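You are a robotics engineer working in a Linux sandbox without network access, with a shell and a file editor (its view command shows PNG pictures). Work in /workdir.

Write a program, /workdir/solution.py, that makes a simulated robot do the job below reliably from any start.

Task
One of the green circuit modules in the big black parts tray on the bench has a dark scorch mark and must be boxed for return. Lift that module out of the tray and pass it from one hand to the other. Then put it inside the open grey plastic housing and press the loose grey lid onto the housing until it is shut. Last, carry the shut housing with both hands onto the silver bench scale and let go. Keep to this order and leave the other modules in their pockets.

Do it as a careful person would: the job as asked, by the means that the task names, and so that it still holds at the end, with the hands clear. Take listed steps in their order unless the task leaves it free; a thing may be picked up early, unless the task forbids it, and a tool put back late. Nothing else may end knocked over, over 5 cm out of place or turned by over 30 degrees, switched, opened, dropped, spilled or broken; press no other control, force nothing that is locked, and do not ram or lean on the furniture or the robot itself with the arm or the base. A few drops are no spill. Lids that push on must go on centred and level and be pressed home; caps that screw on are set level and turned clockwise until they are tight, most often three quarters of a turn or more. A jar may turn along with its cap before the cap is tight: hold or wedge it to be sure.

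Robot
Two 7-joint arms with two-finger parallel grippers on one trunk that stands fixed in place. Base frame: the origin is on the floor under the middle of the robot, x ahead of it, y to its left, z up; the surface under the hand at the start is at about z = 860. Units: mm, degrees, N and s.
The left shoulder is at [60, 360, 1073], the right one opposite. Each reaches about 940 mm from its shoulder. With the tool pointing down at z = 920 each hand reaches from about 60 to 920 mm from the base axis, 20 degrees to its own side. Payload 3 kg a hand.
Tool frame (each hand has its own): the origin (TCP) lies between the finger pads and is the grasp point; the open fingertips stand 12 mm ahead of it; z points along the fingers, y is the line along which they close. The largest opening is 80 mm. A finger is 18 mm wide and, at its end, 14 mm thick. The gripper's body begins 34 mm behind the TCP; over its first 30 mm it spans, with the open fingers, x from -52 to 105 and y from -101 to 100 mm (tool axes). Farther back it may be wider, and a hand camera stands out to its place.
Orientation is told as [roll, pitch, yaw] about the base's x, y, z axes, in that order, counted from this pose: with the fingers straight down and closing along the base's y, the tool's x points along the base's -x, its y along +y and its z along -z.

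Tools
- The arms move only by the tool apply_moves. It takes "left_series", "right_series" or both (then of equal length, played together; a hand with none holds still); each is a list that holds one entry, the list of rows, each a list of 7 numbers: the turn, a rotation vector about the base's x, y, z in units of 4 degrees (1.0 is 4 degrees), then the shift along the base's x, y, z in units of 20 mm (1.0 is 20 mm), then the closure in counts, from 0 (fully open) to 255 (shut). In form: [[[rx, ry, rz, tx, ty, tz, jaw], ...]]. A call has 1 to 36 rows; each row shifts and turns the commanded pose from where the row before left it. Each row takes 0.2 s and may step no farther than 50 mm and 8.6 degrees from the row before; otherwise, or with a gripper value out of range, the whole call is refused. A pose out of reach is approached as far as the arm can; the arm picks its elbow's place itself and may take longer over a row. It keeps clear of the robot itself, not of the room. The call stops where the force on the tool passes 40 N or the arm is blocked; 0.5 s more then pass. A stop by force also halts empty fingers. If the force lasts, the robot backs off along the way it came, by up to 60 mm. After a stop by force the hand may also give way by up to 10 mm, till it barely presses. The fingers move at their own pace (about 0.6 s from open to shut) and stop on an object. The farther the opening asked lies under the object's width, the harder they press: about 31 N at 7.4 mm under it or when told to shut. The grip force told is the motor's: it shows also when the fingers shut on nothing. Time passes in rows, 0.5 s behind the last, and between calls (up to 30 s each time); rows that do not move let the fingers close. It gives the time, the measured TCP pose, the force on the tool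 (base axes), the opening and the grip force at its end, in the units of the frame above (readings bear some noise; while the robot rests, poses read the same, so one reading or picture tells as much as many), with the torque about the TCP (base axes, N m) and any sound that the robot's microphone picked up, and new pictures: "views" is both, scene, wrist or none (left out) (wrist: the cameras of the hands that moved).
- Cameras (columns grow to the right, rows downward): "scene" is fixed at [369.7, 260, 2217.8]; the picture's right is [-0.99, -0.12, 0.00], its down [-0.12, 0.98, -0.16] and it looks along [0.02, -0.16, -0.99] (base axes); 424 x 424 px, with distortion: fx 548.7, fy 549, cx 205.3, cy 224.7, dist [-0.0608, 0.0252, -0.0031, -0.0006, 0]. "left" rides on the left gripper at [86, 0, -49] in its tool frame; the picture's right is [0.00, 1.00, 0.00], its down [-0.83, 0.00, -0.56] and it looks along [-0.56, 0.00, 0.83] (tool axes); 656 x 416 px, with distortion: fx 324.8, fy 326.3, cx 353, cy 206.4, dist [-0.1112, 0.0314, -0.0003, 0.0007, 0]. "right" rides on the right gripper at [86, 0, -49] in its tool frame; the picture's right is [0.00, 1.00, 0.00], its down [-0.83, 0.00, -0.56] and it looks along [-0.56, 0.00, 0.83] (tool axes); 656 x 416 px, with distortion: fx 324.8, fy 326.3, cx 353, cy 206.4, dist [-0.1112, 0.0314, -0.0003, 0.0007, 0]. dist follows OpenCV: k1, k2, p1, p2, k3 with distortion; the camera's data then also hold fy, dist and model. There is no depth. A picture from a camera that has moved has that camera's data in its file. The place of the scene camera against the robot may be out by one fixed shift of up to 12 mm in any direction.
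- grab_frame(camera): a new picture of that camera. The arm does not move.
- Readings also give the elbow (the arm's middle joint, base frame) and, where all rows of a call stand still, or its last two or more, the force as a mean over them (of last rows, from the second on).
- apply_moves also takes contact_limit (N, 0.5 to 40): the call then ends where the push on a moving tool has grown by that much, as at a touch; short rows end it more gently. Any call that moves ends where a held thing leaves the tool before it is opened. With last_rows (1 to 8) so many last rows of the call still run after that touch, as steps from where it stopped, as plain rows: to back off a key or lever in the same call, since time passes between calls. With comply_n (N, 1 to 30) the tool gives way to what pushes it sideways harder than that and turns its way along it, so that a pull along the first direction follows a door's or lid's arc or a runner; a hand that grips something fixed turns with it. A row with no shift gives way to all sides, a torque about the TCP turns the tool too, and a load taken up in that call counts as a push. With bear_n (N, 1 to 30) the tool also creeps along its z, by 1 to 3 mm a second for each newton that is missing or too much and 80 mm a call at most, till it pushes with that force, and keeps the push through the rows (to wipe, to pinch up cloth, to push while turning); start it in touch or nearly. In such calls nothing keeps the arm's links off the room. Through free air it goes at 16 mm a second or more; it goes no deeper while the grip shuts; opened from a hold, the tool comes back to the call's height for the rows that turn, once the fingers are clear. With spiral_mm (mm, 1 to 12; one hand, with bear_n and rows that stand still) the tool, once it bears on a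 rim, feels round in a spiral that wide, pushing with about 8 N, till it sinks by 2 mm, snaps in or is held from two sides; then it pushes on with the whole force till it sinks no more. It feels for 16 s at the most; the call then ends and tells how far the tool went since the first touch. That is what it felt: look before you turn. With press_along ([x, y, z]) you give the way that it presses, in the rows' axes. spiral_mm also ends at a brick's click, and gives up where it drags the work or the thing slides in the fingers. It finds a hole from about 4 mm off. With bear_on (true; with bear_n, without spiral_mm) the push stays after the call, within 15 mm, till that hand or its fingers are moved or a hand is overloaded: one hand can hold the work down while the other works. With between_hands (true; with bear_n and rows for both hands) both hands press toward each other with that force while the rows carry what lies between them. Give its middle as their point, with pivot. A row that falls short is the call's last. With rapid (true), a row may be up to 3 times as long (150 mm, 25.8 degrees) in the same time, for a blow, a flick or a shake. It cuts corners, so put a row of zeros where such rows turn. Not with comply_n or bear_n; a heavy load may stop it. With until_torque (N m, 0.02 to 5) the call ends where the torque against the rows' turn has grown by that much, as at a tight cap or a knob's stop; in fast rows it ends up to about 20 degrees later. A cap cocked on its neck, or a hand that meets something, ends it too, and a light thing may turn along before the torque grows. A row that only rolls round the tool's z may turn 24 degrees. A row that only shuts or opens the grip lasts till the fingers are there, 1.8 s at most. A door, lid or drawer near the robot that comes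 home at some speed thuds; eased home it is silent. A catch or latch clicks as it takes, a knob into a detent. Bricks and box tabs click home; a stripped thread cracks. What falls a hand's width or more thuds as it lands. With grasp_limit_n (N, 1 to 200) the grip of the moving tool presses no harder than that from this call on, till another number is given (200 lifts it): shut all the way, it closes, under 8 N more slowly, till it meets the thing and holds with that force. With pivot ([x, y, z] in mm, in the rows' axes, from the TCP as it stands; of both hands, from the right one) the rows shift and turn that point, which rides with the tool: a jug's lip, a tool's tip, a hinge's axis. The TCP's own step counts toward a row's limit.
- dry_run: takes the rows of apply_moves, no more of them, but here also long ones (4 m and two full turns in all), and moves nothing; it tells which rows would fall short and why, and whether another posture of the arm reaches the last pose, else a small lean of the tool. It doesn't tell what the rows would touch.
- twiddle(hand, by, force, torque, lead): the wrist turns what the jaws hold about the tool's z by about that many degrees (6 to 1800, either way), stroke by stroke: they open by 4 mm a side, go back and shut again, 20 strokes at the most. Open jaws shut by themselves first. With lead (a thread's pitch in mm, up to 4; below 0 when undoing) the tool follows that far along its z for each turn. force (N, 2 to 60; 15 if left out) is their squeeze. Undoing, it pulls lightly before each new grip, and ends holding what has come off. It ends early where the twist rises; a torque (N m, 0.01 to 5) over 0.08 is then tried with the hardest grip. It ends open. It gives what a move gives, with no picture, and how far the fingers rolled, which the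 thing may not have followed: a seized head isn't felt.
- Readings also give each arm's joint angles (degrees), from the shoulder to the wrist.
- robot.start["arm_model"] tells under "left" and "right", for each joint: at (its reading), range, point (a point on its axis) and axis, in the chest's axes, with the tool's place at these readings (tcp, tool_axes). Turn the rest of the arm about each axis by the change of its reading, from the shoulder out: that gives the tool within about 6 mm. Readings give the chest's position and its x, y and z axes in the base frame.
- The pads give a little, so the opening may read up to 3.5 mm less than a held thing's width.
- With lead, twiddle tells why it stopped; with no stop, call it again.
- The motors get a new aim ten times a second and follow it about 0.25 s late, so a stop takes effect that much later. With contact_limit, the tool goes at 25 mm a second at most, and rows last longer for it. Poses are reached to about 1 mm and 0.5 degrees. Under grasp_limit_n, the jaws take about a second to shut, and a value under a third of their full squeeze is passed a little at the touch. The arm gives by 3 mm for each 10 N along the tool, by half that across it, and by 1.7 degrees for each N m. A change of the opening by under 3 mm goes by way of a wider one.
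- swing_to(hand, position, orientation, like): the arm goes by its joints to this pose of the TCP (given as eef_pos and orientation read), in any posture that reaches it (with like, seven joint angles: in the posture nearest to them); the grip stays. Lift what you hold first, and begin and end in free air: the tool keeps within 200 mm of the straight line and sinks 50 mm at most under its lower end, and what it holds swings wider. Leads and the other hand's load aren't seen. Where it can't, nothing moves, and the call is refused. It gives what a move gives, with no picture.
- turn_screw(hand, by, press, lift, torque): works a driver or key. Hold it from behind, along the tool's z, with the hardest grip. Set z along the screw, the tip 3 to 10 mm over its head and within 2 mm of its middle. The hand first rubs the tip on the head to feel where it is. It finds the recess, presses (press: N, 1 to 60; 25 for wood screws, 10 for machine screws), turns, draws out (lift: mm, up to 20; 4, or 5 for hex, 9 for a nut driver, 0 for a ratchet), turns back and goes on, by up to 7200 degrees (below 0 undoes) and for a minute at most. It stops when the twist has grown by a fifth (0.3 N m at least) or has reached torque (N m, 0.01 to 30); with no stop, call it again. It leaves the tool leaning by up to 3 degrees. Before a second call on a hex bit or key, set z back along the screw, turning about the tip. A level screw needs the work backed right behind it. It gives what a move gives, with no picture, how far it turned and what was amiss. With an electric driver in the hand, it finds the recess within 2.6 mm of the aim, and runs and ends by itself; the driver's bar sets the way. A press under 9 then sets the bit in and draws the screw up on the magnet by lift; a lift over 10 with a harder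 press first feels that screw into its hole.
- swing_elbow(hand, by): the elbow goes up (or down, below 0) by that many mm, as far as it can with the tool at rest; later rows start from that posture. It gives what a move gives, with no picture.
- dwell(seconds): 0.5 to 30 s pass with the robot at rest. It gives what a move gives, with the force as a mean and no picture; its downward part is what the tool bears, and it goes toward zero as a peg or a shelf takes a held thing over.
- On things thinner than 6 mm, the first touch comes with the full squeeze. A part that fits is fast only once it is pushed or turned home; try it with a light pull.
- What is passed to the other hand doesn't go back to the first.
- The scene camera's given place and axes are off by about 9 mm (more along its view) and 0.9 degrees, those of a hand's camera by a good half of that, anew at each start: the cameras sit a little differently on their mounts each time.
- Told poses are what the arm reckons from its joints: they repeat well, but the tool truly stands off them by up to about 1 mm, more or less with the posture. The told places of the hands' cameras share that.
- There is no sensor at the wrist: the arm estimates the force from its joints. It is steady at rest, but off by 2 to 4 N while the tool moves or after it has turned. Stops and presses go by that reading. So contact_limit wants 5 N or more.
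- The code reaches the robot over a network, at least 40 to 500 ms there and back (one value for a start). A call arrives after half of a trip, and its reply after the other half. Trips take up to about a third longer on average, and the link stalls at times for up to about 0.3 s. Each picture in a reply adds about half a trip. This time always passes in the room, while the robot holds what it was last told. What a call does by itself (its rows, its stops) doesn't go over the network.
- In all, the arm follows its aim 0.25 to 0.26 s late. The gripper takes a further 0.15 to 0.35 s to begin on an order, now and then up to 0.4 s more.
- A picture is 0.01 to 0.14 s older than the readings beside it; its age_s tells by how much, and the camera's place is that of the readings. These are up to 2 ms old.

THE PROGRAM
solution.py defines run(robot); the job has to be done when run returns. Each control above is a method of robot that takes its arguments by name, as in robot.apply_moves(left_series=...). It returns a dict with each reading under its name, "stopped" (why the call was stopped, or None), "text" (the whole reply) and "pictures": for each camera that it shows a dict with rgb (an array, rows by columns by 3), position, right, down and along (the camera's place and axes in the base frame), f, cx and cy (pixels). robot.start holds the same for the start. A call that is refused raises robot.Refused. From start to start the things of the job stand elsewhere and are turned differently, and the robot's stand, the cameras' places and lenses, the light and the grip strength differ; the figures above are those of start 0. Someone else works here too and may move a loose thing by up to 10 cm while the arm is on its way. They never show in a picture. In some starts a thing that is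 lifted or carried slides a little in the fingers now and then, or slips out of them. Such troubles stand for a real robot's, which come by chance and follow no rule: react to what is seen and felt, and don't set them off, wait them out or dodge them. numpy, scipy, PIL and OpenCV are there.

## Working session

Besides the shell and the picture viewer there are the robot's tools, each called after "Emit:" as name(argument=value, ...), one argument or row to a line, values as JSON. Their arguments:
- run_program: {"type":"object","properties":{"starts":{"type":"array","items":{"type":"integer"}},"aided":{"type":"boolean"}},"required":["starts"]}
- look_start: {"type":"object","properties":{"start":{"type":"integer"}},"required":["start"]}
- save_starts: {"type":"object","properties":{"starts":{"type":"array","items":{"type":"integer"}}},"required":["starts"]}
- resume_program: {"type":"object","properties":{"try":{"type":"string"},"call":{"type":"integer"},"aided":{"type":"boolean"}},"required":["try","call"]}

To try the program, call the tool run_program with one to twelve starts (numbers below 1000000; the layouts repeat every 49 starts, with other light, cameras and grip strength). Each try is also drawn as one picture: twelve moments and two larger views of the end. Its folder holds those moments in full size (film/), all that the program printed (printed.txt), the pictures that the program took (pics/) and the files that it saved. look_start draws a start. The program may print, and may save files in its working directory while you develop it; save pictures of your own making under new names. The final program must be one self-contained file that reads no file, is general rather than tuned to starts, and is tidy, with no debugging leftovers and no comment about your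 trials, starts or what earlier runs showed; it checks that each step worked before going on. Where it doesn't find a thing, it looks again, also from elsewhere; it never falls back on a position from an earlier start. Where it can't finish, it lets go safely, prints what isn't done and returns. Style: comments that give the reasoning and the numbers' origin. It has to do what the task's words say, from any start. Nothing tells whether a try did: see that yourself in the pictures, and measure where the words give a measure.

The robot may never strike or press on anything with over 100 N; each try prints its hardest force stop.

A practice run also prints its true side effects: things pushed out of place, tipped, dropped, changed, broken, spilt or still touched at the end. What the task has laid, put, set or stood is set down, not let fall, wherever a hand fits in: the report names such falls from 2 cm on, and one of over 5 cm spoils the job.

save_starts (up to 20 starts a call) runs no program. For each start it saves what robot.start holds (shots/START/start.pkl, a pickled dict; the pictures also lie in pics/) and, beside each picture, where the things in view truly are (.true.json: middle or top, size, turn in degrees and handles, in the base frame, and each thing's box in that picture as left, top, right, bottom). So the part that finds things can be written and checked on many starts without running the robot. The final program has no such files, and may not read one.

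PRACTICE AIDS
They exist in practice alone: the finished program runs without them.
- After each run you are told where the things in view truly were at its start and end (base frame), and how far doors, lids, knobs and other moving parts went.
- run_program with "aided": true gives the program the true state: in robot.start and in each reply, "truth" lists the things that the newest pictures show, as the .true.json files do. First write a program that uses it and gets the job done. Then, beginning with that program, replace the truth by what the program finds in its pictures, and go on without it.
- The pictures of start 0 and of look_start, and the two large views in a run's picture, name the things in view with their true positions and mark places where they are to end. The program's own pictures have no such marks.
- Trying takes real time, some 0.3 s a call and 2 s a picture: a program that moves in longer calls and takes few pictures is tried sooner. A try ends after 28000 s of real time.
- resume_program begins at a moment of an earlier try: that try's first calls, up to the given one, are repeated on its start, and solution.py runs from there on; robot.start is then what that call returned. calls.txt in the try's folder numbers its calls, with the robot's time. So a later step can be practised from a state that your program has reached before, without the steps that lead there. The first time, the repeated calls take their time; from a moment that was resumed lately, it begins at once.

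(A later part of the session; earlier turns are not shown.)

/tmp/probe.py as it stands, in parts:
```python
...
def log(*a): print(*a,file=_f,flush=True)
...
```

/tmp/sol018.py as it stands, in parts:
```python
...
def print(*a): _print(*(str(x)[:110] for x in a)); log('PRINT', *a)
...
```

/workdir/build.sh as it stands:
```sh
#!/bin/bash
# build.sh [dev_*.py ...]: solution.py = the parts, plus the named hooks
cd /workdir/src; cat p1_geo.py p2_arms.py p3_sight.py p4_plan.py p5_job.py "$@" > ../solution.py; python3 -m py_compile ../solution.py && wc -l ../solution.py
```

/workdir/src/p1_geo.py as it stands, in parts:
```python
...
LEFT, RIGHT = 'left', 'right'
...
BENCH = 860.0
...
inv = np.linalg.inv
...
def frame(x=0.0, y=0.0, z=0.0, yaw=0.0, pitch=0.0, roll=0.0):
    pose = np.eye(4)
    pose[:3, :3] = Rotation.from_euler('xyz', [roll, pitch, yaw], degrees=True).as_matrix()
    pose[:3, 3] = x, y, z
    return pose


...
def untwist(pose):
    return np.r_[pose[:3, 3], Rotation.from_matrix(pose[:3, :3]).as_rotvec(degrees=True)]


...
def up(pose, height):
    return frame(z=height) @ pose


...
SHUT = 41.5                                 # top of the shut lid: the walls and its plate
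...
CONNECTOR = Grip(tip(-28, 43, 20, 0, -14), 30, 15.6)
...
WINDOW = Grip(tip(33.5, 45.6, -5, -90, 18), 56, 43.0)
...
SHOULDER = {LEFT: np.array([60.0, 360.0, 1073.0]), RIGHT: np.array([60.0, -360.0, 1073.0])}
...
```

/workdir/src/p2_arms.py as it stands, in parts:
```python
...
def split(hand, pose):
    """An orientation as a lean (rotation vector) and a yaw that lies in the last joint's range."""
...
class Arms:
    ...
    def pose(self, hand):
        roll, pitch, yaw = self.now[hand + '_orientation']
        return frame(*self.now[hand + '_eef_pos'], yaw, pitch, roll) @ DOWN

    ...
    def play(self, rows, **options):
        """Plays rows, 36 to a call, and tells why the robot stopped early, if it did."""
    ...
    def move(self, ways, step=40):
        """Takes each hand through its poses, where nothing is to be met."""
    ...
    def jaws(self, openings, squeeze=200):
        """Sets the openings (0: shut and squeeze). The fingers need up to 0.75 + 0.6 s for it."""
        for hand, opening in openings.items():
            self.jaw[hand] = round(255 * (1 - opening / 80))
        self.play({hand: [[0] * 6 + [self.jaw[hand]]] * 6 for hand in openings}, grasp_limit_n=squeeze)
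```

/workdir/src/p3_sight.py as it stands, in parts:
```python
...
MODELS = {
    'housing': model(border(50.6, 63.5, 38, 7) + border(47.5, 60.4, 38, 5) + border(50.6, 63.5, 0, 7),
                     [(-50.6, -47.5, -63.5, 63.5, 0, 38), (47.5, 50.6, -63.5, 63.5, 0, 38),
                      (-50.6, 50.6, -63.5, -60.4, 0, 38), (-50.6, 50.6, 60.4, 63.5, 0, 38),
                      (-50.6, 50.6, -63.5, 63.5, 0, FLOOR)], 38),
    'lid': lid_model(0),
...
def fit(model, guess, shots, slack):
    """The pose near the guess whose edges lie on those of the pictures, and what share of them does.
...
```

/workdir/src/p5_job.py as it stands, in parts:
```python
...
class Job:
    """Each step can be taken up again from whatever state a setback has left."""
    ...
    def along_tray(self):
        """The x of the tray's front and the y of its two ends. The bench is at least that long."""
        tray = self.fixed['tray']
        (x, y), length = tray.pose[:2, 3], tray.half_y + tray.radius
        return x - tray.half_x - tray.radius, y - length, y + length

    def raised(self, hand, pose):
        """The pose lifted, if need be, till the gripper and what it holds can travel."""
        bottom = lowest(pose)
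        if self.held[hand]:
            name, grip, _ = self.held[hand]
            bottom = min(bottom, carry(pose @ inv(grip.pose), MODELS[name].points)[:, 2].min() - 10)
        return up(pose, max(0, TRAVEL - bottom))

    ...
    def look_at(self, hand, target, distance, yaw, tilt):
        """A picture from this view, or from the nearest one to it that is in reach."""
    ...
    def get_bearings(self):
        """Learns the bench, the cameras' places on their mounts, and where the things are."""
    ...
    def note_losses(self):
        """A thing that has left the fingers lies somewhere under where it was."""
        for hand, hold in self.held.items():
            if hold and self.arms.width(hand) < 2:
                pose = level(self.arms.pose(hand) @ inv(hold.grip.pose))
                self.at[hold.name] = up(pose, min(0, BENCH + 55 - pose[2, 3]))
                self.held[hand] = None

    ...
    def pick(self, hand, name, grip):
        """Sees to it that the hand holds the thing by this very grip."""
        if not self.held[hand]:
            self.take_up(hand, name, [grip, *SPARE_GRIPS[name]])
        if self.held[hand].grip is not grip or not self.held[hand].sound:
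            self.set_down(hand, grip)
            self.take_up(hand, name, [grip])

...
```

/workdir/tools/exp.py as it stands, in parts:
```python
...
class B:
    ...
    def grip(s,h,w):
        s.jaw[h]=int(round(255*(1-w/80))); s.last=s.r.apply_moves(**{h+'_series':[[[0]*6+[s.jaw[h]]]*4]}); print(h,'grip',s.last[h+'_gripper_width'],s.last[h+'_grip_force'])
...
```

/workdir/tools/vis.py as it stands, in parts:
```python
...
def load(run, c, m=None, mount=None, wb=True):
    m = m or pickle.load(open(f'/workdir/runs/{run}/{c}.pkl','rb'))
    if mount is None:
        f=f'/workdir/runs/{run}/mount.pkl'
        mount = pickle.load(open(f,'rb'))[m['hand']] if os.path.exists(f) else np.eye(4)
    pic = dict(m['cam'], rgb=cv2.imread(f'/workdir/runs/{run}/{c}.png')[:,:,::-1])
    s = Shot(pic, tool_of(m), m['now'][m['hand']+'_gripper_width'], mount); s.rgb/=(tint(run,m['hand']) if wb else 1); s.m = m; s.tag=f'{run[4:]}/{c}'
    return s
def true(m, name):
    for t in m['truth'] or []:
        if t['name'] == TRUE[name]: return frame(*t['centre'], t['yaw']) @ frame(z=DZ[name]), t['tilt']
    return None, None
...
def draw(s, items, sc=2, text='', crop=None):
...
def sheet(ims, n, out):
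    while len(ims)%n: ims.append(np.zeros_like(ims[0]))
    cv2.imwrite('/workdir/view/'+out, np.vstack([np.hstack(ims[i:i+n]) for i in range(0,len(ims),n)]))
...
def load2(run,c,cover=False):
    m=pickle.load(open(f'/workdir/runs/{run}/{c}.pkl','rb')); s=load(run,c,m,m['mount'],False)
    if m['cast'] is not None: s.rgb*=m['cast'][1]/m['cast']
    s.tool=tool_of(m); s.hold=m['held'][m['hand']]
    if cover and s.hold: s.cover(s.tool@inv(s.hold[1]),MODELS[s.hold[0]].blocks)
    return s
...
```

```bash
cd /workdir && cat runs/022_start180/log.txt | cut -c1-330
```

```text
left +x every row is in reach
left -x every row is in reach
left +y every row is in reach
left -y every row is in reach
left +z every row is in reach
left -z every row is in reach
right +x every row is in reach
right -x right hand would fall short: row 25, 26, 27, 28, 29, 30 (row 25: the arm would meet the other arm; short by 3.0 mm and 0.0 degrees; no clear posture reaches the last pose from here; it does with the tool turned by [14.0, 4.0, 5.0] degrees about the base axes)
right +y right hand would fall short: row 16 (row 16: the arm is stretched; short by 4.0 mm and 0.0 degrees; no clear posture reaches the last pose from here)
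right -y every row is in reach
right +z every row is in reach
right -z every row is in reach
both +x every row is in reach
both -x every row is in reach
both +y right hand would fall short: row 16, 19, 22, 24, 26, 27, 29 (row 16: the arm is stretched; short by 4.0 mm and 0.0 degrees; no clear posture reaches the last pose from here)
both -y every row is in reach
both +z every row is in reach
both -z every row is in reach
(0, 2, 0) stopped in row 5 (left hand): the arm was blocked (arm near the other arm); the commanded pose is now the measured one [([425.9, 591.8, 925.1], [1.4, 6.4, 0.0], 21.8), ([366.8, 431.7, 919.3], [-3.3, -6.2, -0.8], 9.9)]
(0, 2, 0) stopped in row 1 (left hand): the arm was blocked (arm near the other arm); the commanded pose is now the measured one [([426.6, 593.8, 925.4], [-0.6, 4.5, -0.5], 19.7), ([365.9, 430.7, 918.2], [-1.8, -4.3, -0.9], 5.1)]
(0, 0, -1) None [([427.0, 595.5, 918.4], [1.0, 10.2, -0.5], 18.0), ([366.2, 428.9, 909.5], [-4.4, -8.5, -0.9], 0.0)]
(0, -2, 0) stopped in row 2 (left hand): the arm was blocked (arm near the other arm); the commanded pose is now the measured one [([426.9, 596.4, 917.8], [-0.5, 5.0, -0.6], 16.3), ([365.5, 428.6, 908.9], [-1.5, -3.2, 0.5], 0.0)]
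```

```bash
cd /workdir && cat > tools/armgap2.py <<'E'
import pickle,glob,re,sys,numpy as np
from scipy.spatial.transform import Rotation as R
S=pickle.load(open(sorted(glob.glob('/workdir/shots/*/start.pkl'))[0],'rb'))['arm_model']
def fk(h,J):
    m=S[h]; P=np.array(m['point']+[m['tcp']],float); A=np.array(m['axis'],float)
    for i in range(7):
        r=R.from_rotvec(A[i]/np.linalg.norm(A[i])*(J[i]-m['at'][i]),degrees=True)
        P[i+1:]=P[i]+r.apply(P[i+1:]-P[i])
        if i<6: A[i+1:]=r.apply(A[i+1:])
    P[:,2]+=1073; ax=(P[7]-P[6])/np.linalg.norm(P[7]-P[6]); j=P[7]-207*ax
    side=A[5]*(1 if h=='right' else -1)   # toward the other arm at rest
    f=A[4]*np.sign(A[4]@(P[4]-P[3]))
    return {'base':(P[0],P[0]-(0,0,280)),'sh':(P[0]-60*A[1],P[0]+60*A[1]),'upper':(P[0],P[2]),'elbow':(P[3]-60*A[3],P[3]+60*A[3]),'fore':(P[4]-310*f,P[4]-210*f),
      'brack':(P[4]+80*side-200*f,P[4]+80*side),'wrist':(P[4],j),'hand':(j,P[7]-110*ax)},P[7]
def seg(a,b):
    t=np.linspace(0,1,15)[:,None]; p=a[0]+t*(a[1]-a[0]); q=b[0]+t*(b[1]-b[0])
    return np.linalg.norm(p[:,None]-q,axis=-1).min()
if __name__=='__main__':
  out=[]
  for d in sorted(g for a in sys.argv[1:] for g in glob.glob('/workdir/runs/'+a)):
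    for l in open(d+'/log.txt'):
        if 'carry_over.bear' in l:
            Js=[eval(x) for x in re.findall(r'J(\[.*?\])',l)]
            L,tl=fk('left',Js[0]); Rr,tr=fk('right',Js[1])
            D={(a,b):seg(L[a],Rr[b]) for a in L for b in Rr}
            out.append((d.split('/')[-1],l.split()[0],'BLOCK' if 'blocked' in l else '',D,Js))
  for e in out:
    if e[2]:
        print(e[:3])
        for k in sorted(e[3],key=e[3].get)[:9]:
            o=sorted((int(x[3][k]),x[0][4:]) for x in out if not x[2])[:4]; print('   ',k,int(e[3][k]),o)
E
python3 tools/armgap2.py '01[4789]_*' | cut -c1-220
```

```text
('014_start0', '140', 'BLOCK')
    ('brack', 'hand') 104 [(93, 'start59'), (94, 'start4'), (95, 'start59'), (97, 'start113')]
    ('brack', 'wrist') 104 [(93, 'start59'), (94, 'start4'), (95, 'start59'), (97, 'start113')]
    ('hand', 'hand') 161 [(152, 'start177'), (153, 'start0'), (154, 'start0'), (154, 'start124')]
    ('wrist', 'hand') 163 [(154, 'start177'), (155, 'start0'), (155, 'start177'), (156, 'start177')]
    ('wrist', 'wrist') 163 [(154, 'start177'), (155, 'start0'), (155, 'start177'), (156, 'start177')]
    ('hand', 'wrist') 165 [(155, 'start0'), (155, 'start177'), (155, 'start177'), (157, 'start0')]
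    ('brack', 'brack') 184 [(107, 'start120'), (109, 'start120'), (111, 'start177'), (112, 'start57')]
    ('wrist', 'brack') 264 [(128, 'start120'), (135, 'start57'), (136, 'start117'), (150, 'start51')]
    ('hand', 'brack') 278 [(127, 'start120'), (135, 'start57'), (136, 'start117'), (150, 'start51')]
('019_start180', '134', 'BLOCK')
    ('sh', 'brack') 120 [(122, 'start24'), (130, 'start24'), (146, 'start180'), (152, 'start180')]
    ('brack', 'wrist') 158 [(93, 'start59'), (94, 'start4'), (95, 'start59'), (97, 'start113')]
    ('brack', 'hand') 158 [(93, 'start59'), (94, 'start4'), (95, 'start59'), (97, 'start113')]
    ('base', 'brack') 164 [(154, 'start24'), (164, 'start24'), (167, 'start21'), (169, 'start21')]
    ('upper', 'brack') 164 [(154, 'start24'), (164, 'start24'), (169, 'start21'), (169, 'start21')]
    ('wrist', 'hand') 201 [(154, 'start177'), (155, 'start0'), (155, 'start177'), (156, 'start177')]
    ('sh', 'wrist') 208 [(173, 'start21'), (185, 'start21'), (200, 'start24'), (211, 'start24')]
    ('wrist', 'wrist') 210 [(154, 'start177'), (155, 'start0'), (155, 'start177'), (156, 'start177')]
    ('hand', 'hand') 226 [(152, 'start177'), (153, 'start0'), (154, 'start0'), (154, 'start124')]
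('019_start180', '135', 'BLOCK')
    ('sh', 'brack') 120 [(122, 'start24'), (130, 'start24'), (146, 'start180'), (152, 'start180')]
    ('brack', 'wrist') 163 [(93, 'start59'), (94, 'start4'), (95, 'start59'), (97, 'start113')]
    ('brack', 'hand') 163 [(93, 'start59'), (94, 'start4'), (95, 'start59'), (97, 'start113')]
    ('base', 'brack') 165 [(154, 'start24'), (164, 'start24'), (167, 'start21'), (169, 'start21')]
    ('upper', 'brack') 165 [(154, 'start24'), (164, 'start24'), (169, 'start21'), (169, 'start21')]
    ('wrist', 'hand') 206 [(154, 'start177'), (155, 'start0'), (155, 'start177'), (156, 'start177')]
    ('sh', 'wrist') 208 [(173, 'start21'), (185, 'start21'), (200, 'start24'), (211, 'start24')]
    ('wrist', 'wrist') 213 [(154, 'start177'), (155, 'start0'), (155, 'start177'), (156, 'start177')]
    ('hand', 'hand') 230 [(152, 'start177'), (153, 'start0'), (154, 'start0'), (154, 'start124')]
```

```bash
cd /workdir && cat > /tmp/a.py <<'E'
import sys; sys.path.insert(0,'/workdir/tools')
from armgap2 import *
out=[]
for d in sorted(glob.glob('/workdir/runs/01[4789]_*')):
    for l in open(d+'/log.txt'):
        if 'carry_over.bear' in l:
            Js=[eval(x) for x in re.findall(r'J(\[.*?\])',l)]
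            L,tl=fk('left',Js[0]); Rr,tr=fk('right',Js[1])
            w=Rr['wrist'][0]
            out.append((int(seg(L['sh'],Rr['brack'])),int(np.linalg.norm(w-(60,360,1073))),w.round().tolist(),d[-12:],Js[1],Js[0][0],'BLOCK' if 'blocked' in l else ''))
seen=set()
for e in sorted(out):
    if (e[3],e[6]) not in seen and len(seen)<16: print(*e); seen.add((e[3],e[6]))
E
python3 /tmp/a.py
```

```text
120 245 [295.0, 287.0, 1072.0] 019_start180 [75, 57, -9, 61, 6, 37, 6] -27 BLOCK
122 233 [269.0, 257.0, 1093.0] /014_start24 [72, 46, -1, 77, 2, 42, -3] -14 
146 264 [317.0, 296.0, 1072.0] 019_start180 [60, 64, 19, 50, -25, 43, 14] -26 
155 270 [323.0, 294.0, 1071.0] /014_start36 [83, 67, -34, 50, 38, 46, -11] 5 
167 226 [265.0, 264.0, 1072.0] /014_start21 [62, 50, 15, 75, -41, 40, 63] 29 
169 313 [360.0, 274.0, 1045.0] /014_start18 [78, 67, -29, 52, 40, 42, -24] -21 
173 290 [323.0, 241.0, 1107.0] /017_start24 [49, 49, 27, 75, -19, 45, -11] -22 
191 321 [366.0, 267.0, 1045.0] /014_start40 [49, 66, 31, 55, -36, 40, 12] -43 
196 322 [364.0, 255.0, 1057.0] /017_start47 [57, 58, 12, 62, 12, 42, -53] -46 
212 324 [349.0, 215.0, 1096.0] 018_start114 [43, 48, 30, 80, -32, 44, 22] -12 
226 339 [363.0, 210.0, 1103.0] /017_start56 [62, 44, 0, 79, 2, 56, -37] -13 
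232 333 [357.0, 208.0, 1075.0] /014_start28 [54, 46, 12, 81, -14, 38, 10] 58 
237 315 [343.0, 224.0, 1102.0] 018_start121 [52, 46, 18, 78, -14, 57, -37] 31 
237 367 [410.0, 246.0, 1079.0] 019_start176 [60, 60, 0, 54, 9, 52, -32] -29 
241 381 [420.0, 236.0, 1078.0] 019_start178 [45, 62, 28, 56, -29, 52, 9] -63 
250 366 [394.0, 211.0, 1100.0] s/014_start4 [-97, -54, 142, 73, 42, 60, -58] 64 
```

```bash
cd /workdir && cat > /tmp/a.py <<'E'
import sys; sys.path.insert(0,'/workdir/tools')
from vis import *
ims=[]
for run,c in (('019_start115','c099'),('019_start184','c113')):
    s=load2(run,c); T,_=true(s.m,'lid')
    for nm in ('lid','shut housing'):
        G=T if nm=='lid' else up(T,-SHUT)
        P,q=fit(MODELS[nm],G,[s],(4,4,1.5,.7,.7,2.5)); A,qa=fit(MODELS[nm], fit(MODELS[nm], G, [s], (5, 5, 8, 8, 8, 3))[0], [s], (3, 3, 4, 3, 3, 2))
        print(run,nm,'flat %.2f'%q,untwist(inv(G)@P),'askew %.2f'%qa,untwist(inv(G)@A))
        if nm=='lid': ims+= [draw(s,[(MODELS[nm],P,(0,255,0))],2,'flat',(640,560)),draw(s,[(MODELS[nm],A,(0,0,255))],2,'askew',(640,560))]
sheet(ims,2,'b.png')
E
OMP_NUM_THREADS=1 python3 /tmp/a.py
```

```text
019_start115 lid flat 0.59 [-0.7  0.   0.3 -0.2 -0.6 -1.2] askew 0.60 [-0.7  0.2  2.5 -0.7 -3.1 -0.9]
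019_start115 shut housing flat 0.59 [-0.3 -0.1  0.3 -0.2 -0.6 -1.2] askew 0.60 [ 1.5 -0.4  2.4 -0.7 -3.  -0.9]
019_start184 lid flat 0.56 [-0.5 -0.3 -0.4  0.4  0.   0.5] askew 0.57 [-0.5 -0.4 -0.7  1.   0.6  0.6]
019_start184 shut housing flat 0.56 [-0.5 -0.1 -0.3  0.4  0.   0.6] askew 0.59 [ 2.4 -1.7  2.8 -1.1 -3.2  0.7]
```

View /workdir/view/b.png

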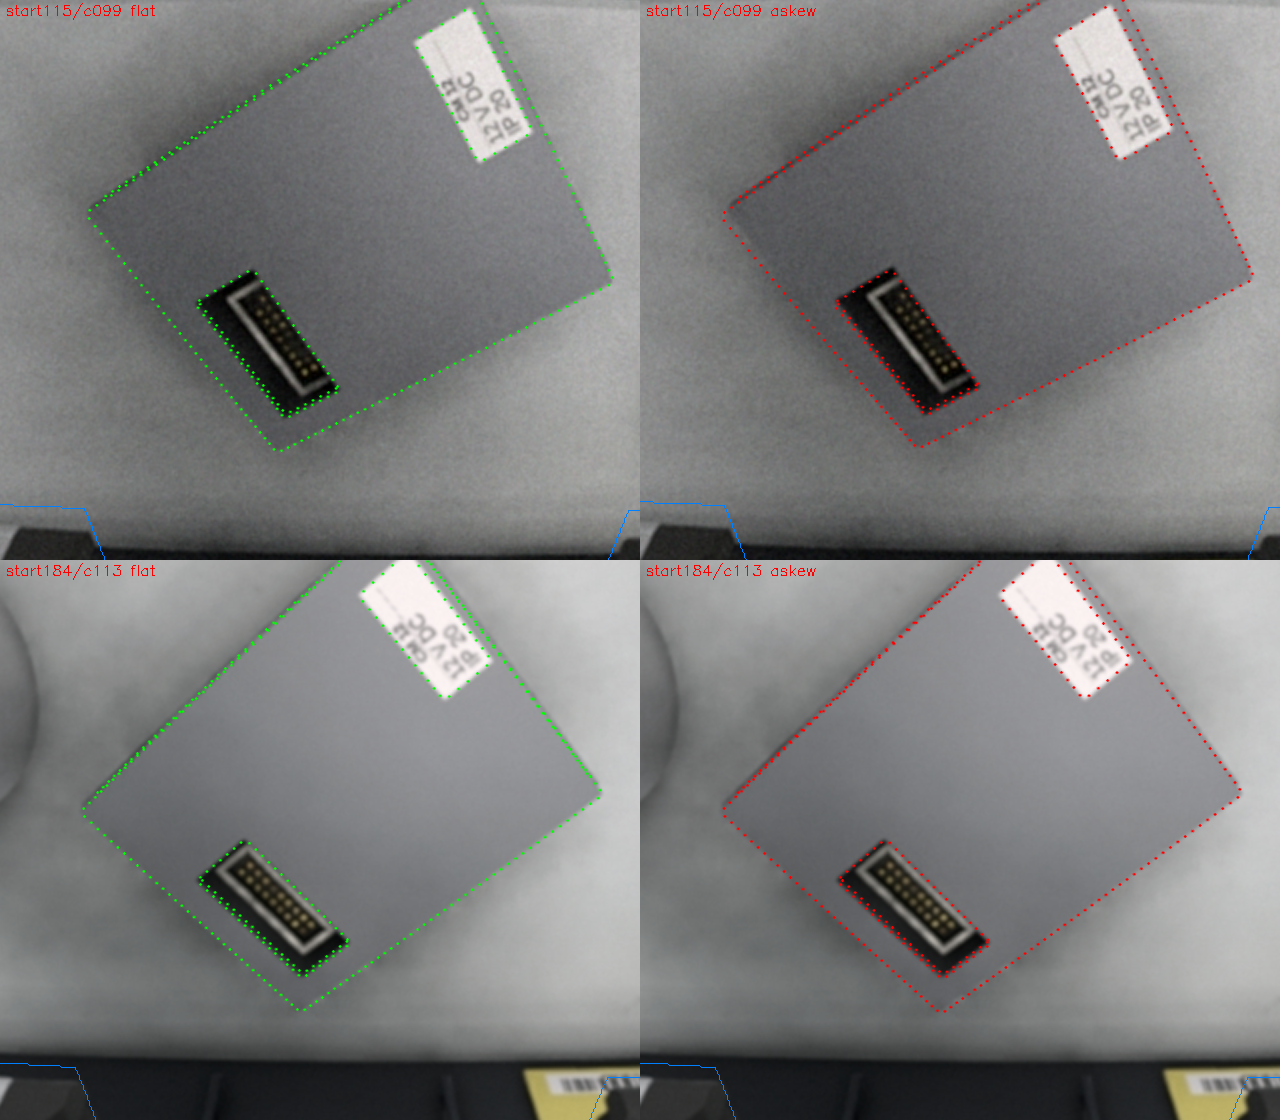

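```bash
cd /workdir
cp -r src src_019
cat > src/dev_dropset.py <<'E'


def _drop(job, hand, goal, when):
    """Opens the jaws part way along a move."""
    A = job.arms; name, grip, _ = job.held[hand]
    A.move({hand: [job.raised(hand, A.pose(hand))]}, 25)
    P = A.pose(hand); rows = A.rows({hand: [P, job.raised(hand, goal)]}, 25)[hand]
    for i, r in enumerate(rows):
        P = P.copy(); P[:3, :3] = Rotation.from_rotvec(np.array(r[:3]) * 4, degrees=True).as_matrix() @ P[:3, :3]; P[:3, 3] += np.array(r[3:6]) * 20
        if when(P @ inv(grip.pose), i / len(rows)): break
    rows = rows[:i + 2]
    for r in rows[max(0, i - 2):]: r[6] = round(255 * (1 - min(grip.width + 8, 80) / 80))
    A.play({hand: rows + [[0] * 6 + [rows[-1][6]]] * 3})
    A.jaws({hand: 0}); job.note_losses(); log('DROPPED', name, job.at[name][:3, 3])

def _run(robot):
    job = Job(robot); rng = np.random.default_rng(int(abs(robot.start['left_eef_pos'][0]) * 10))
    job.get_bearings(); front = job.along_tray()[0]
    def round_(hand, name):
        for aspect in ((0, 0), (0, 35), (60, 35), (120, 35), (180, 35), (-60, 35), (-100, 35)):
            job.look_at(hand, job.at[name][:3, 3], 250, *aspect)
    job.pick(LEFT, 'module', CONNECTOR); x = front + rng.uniform(-15, 55)
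    _drop(job, LEFT, frame(job.edge + 90, rng.uniform(-100, 120), BENCH + 85, -90) @ CONNECTOR.pose, lambda P, s: P[0, 3] < x)
    round_(LEFT, 'module')
    job.pick(RIGHT, 'lid', WINDOW); f = rng.uniform(0.15, 1)
    _drop(job, RIGHT, job.at['housing'] @ frame(0, -60, SHUT + 85) @ WINDOW.pose, lambda P, s: s > f)
    round_(RIGHT, 'lid')
E
./build.sh dev_log.py dev_dropset.py
```

```text
1645 ../solution.py
```

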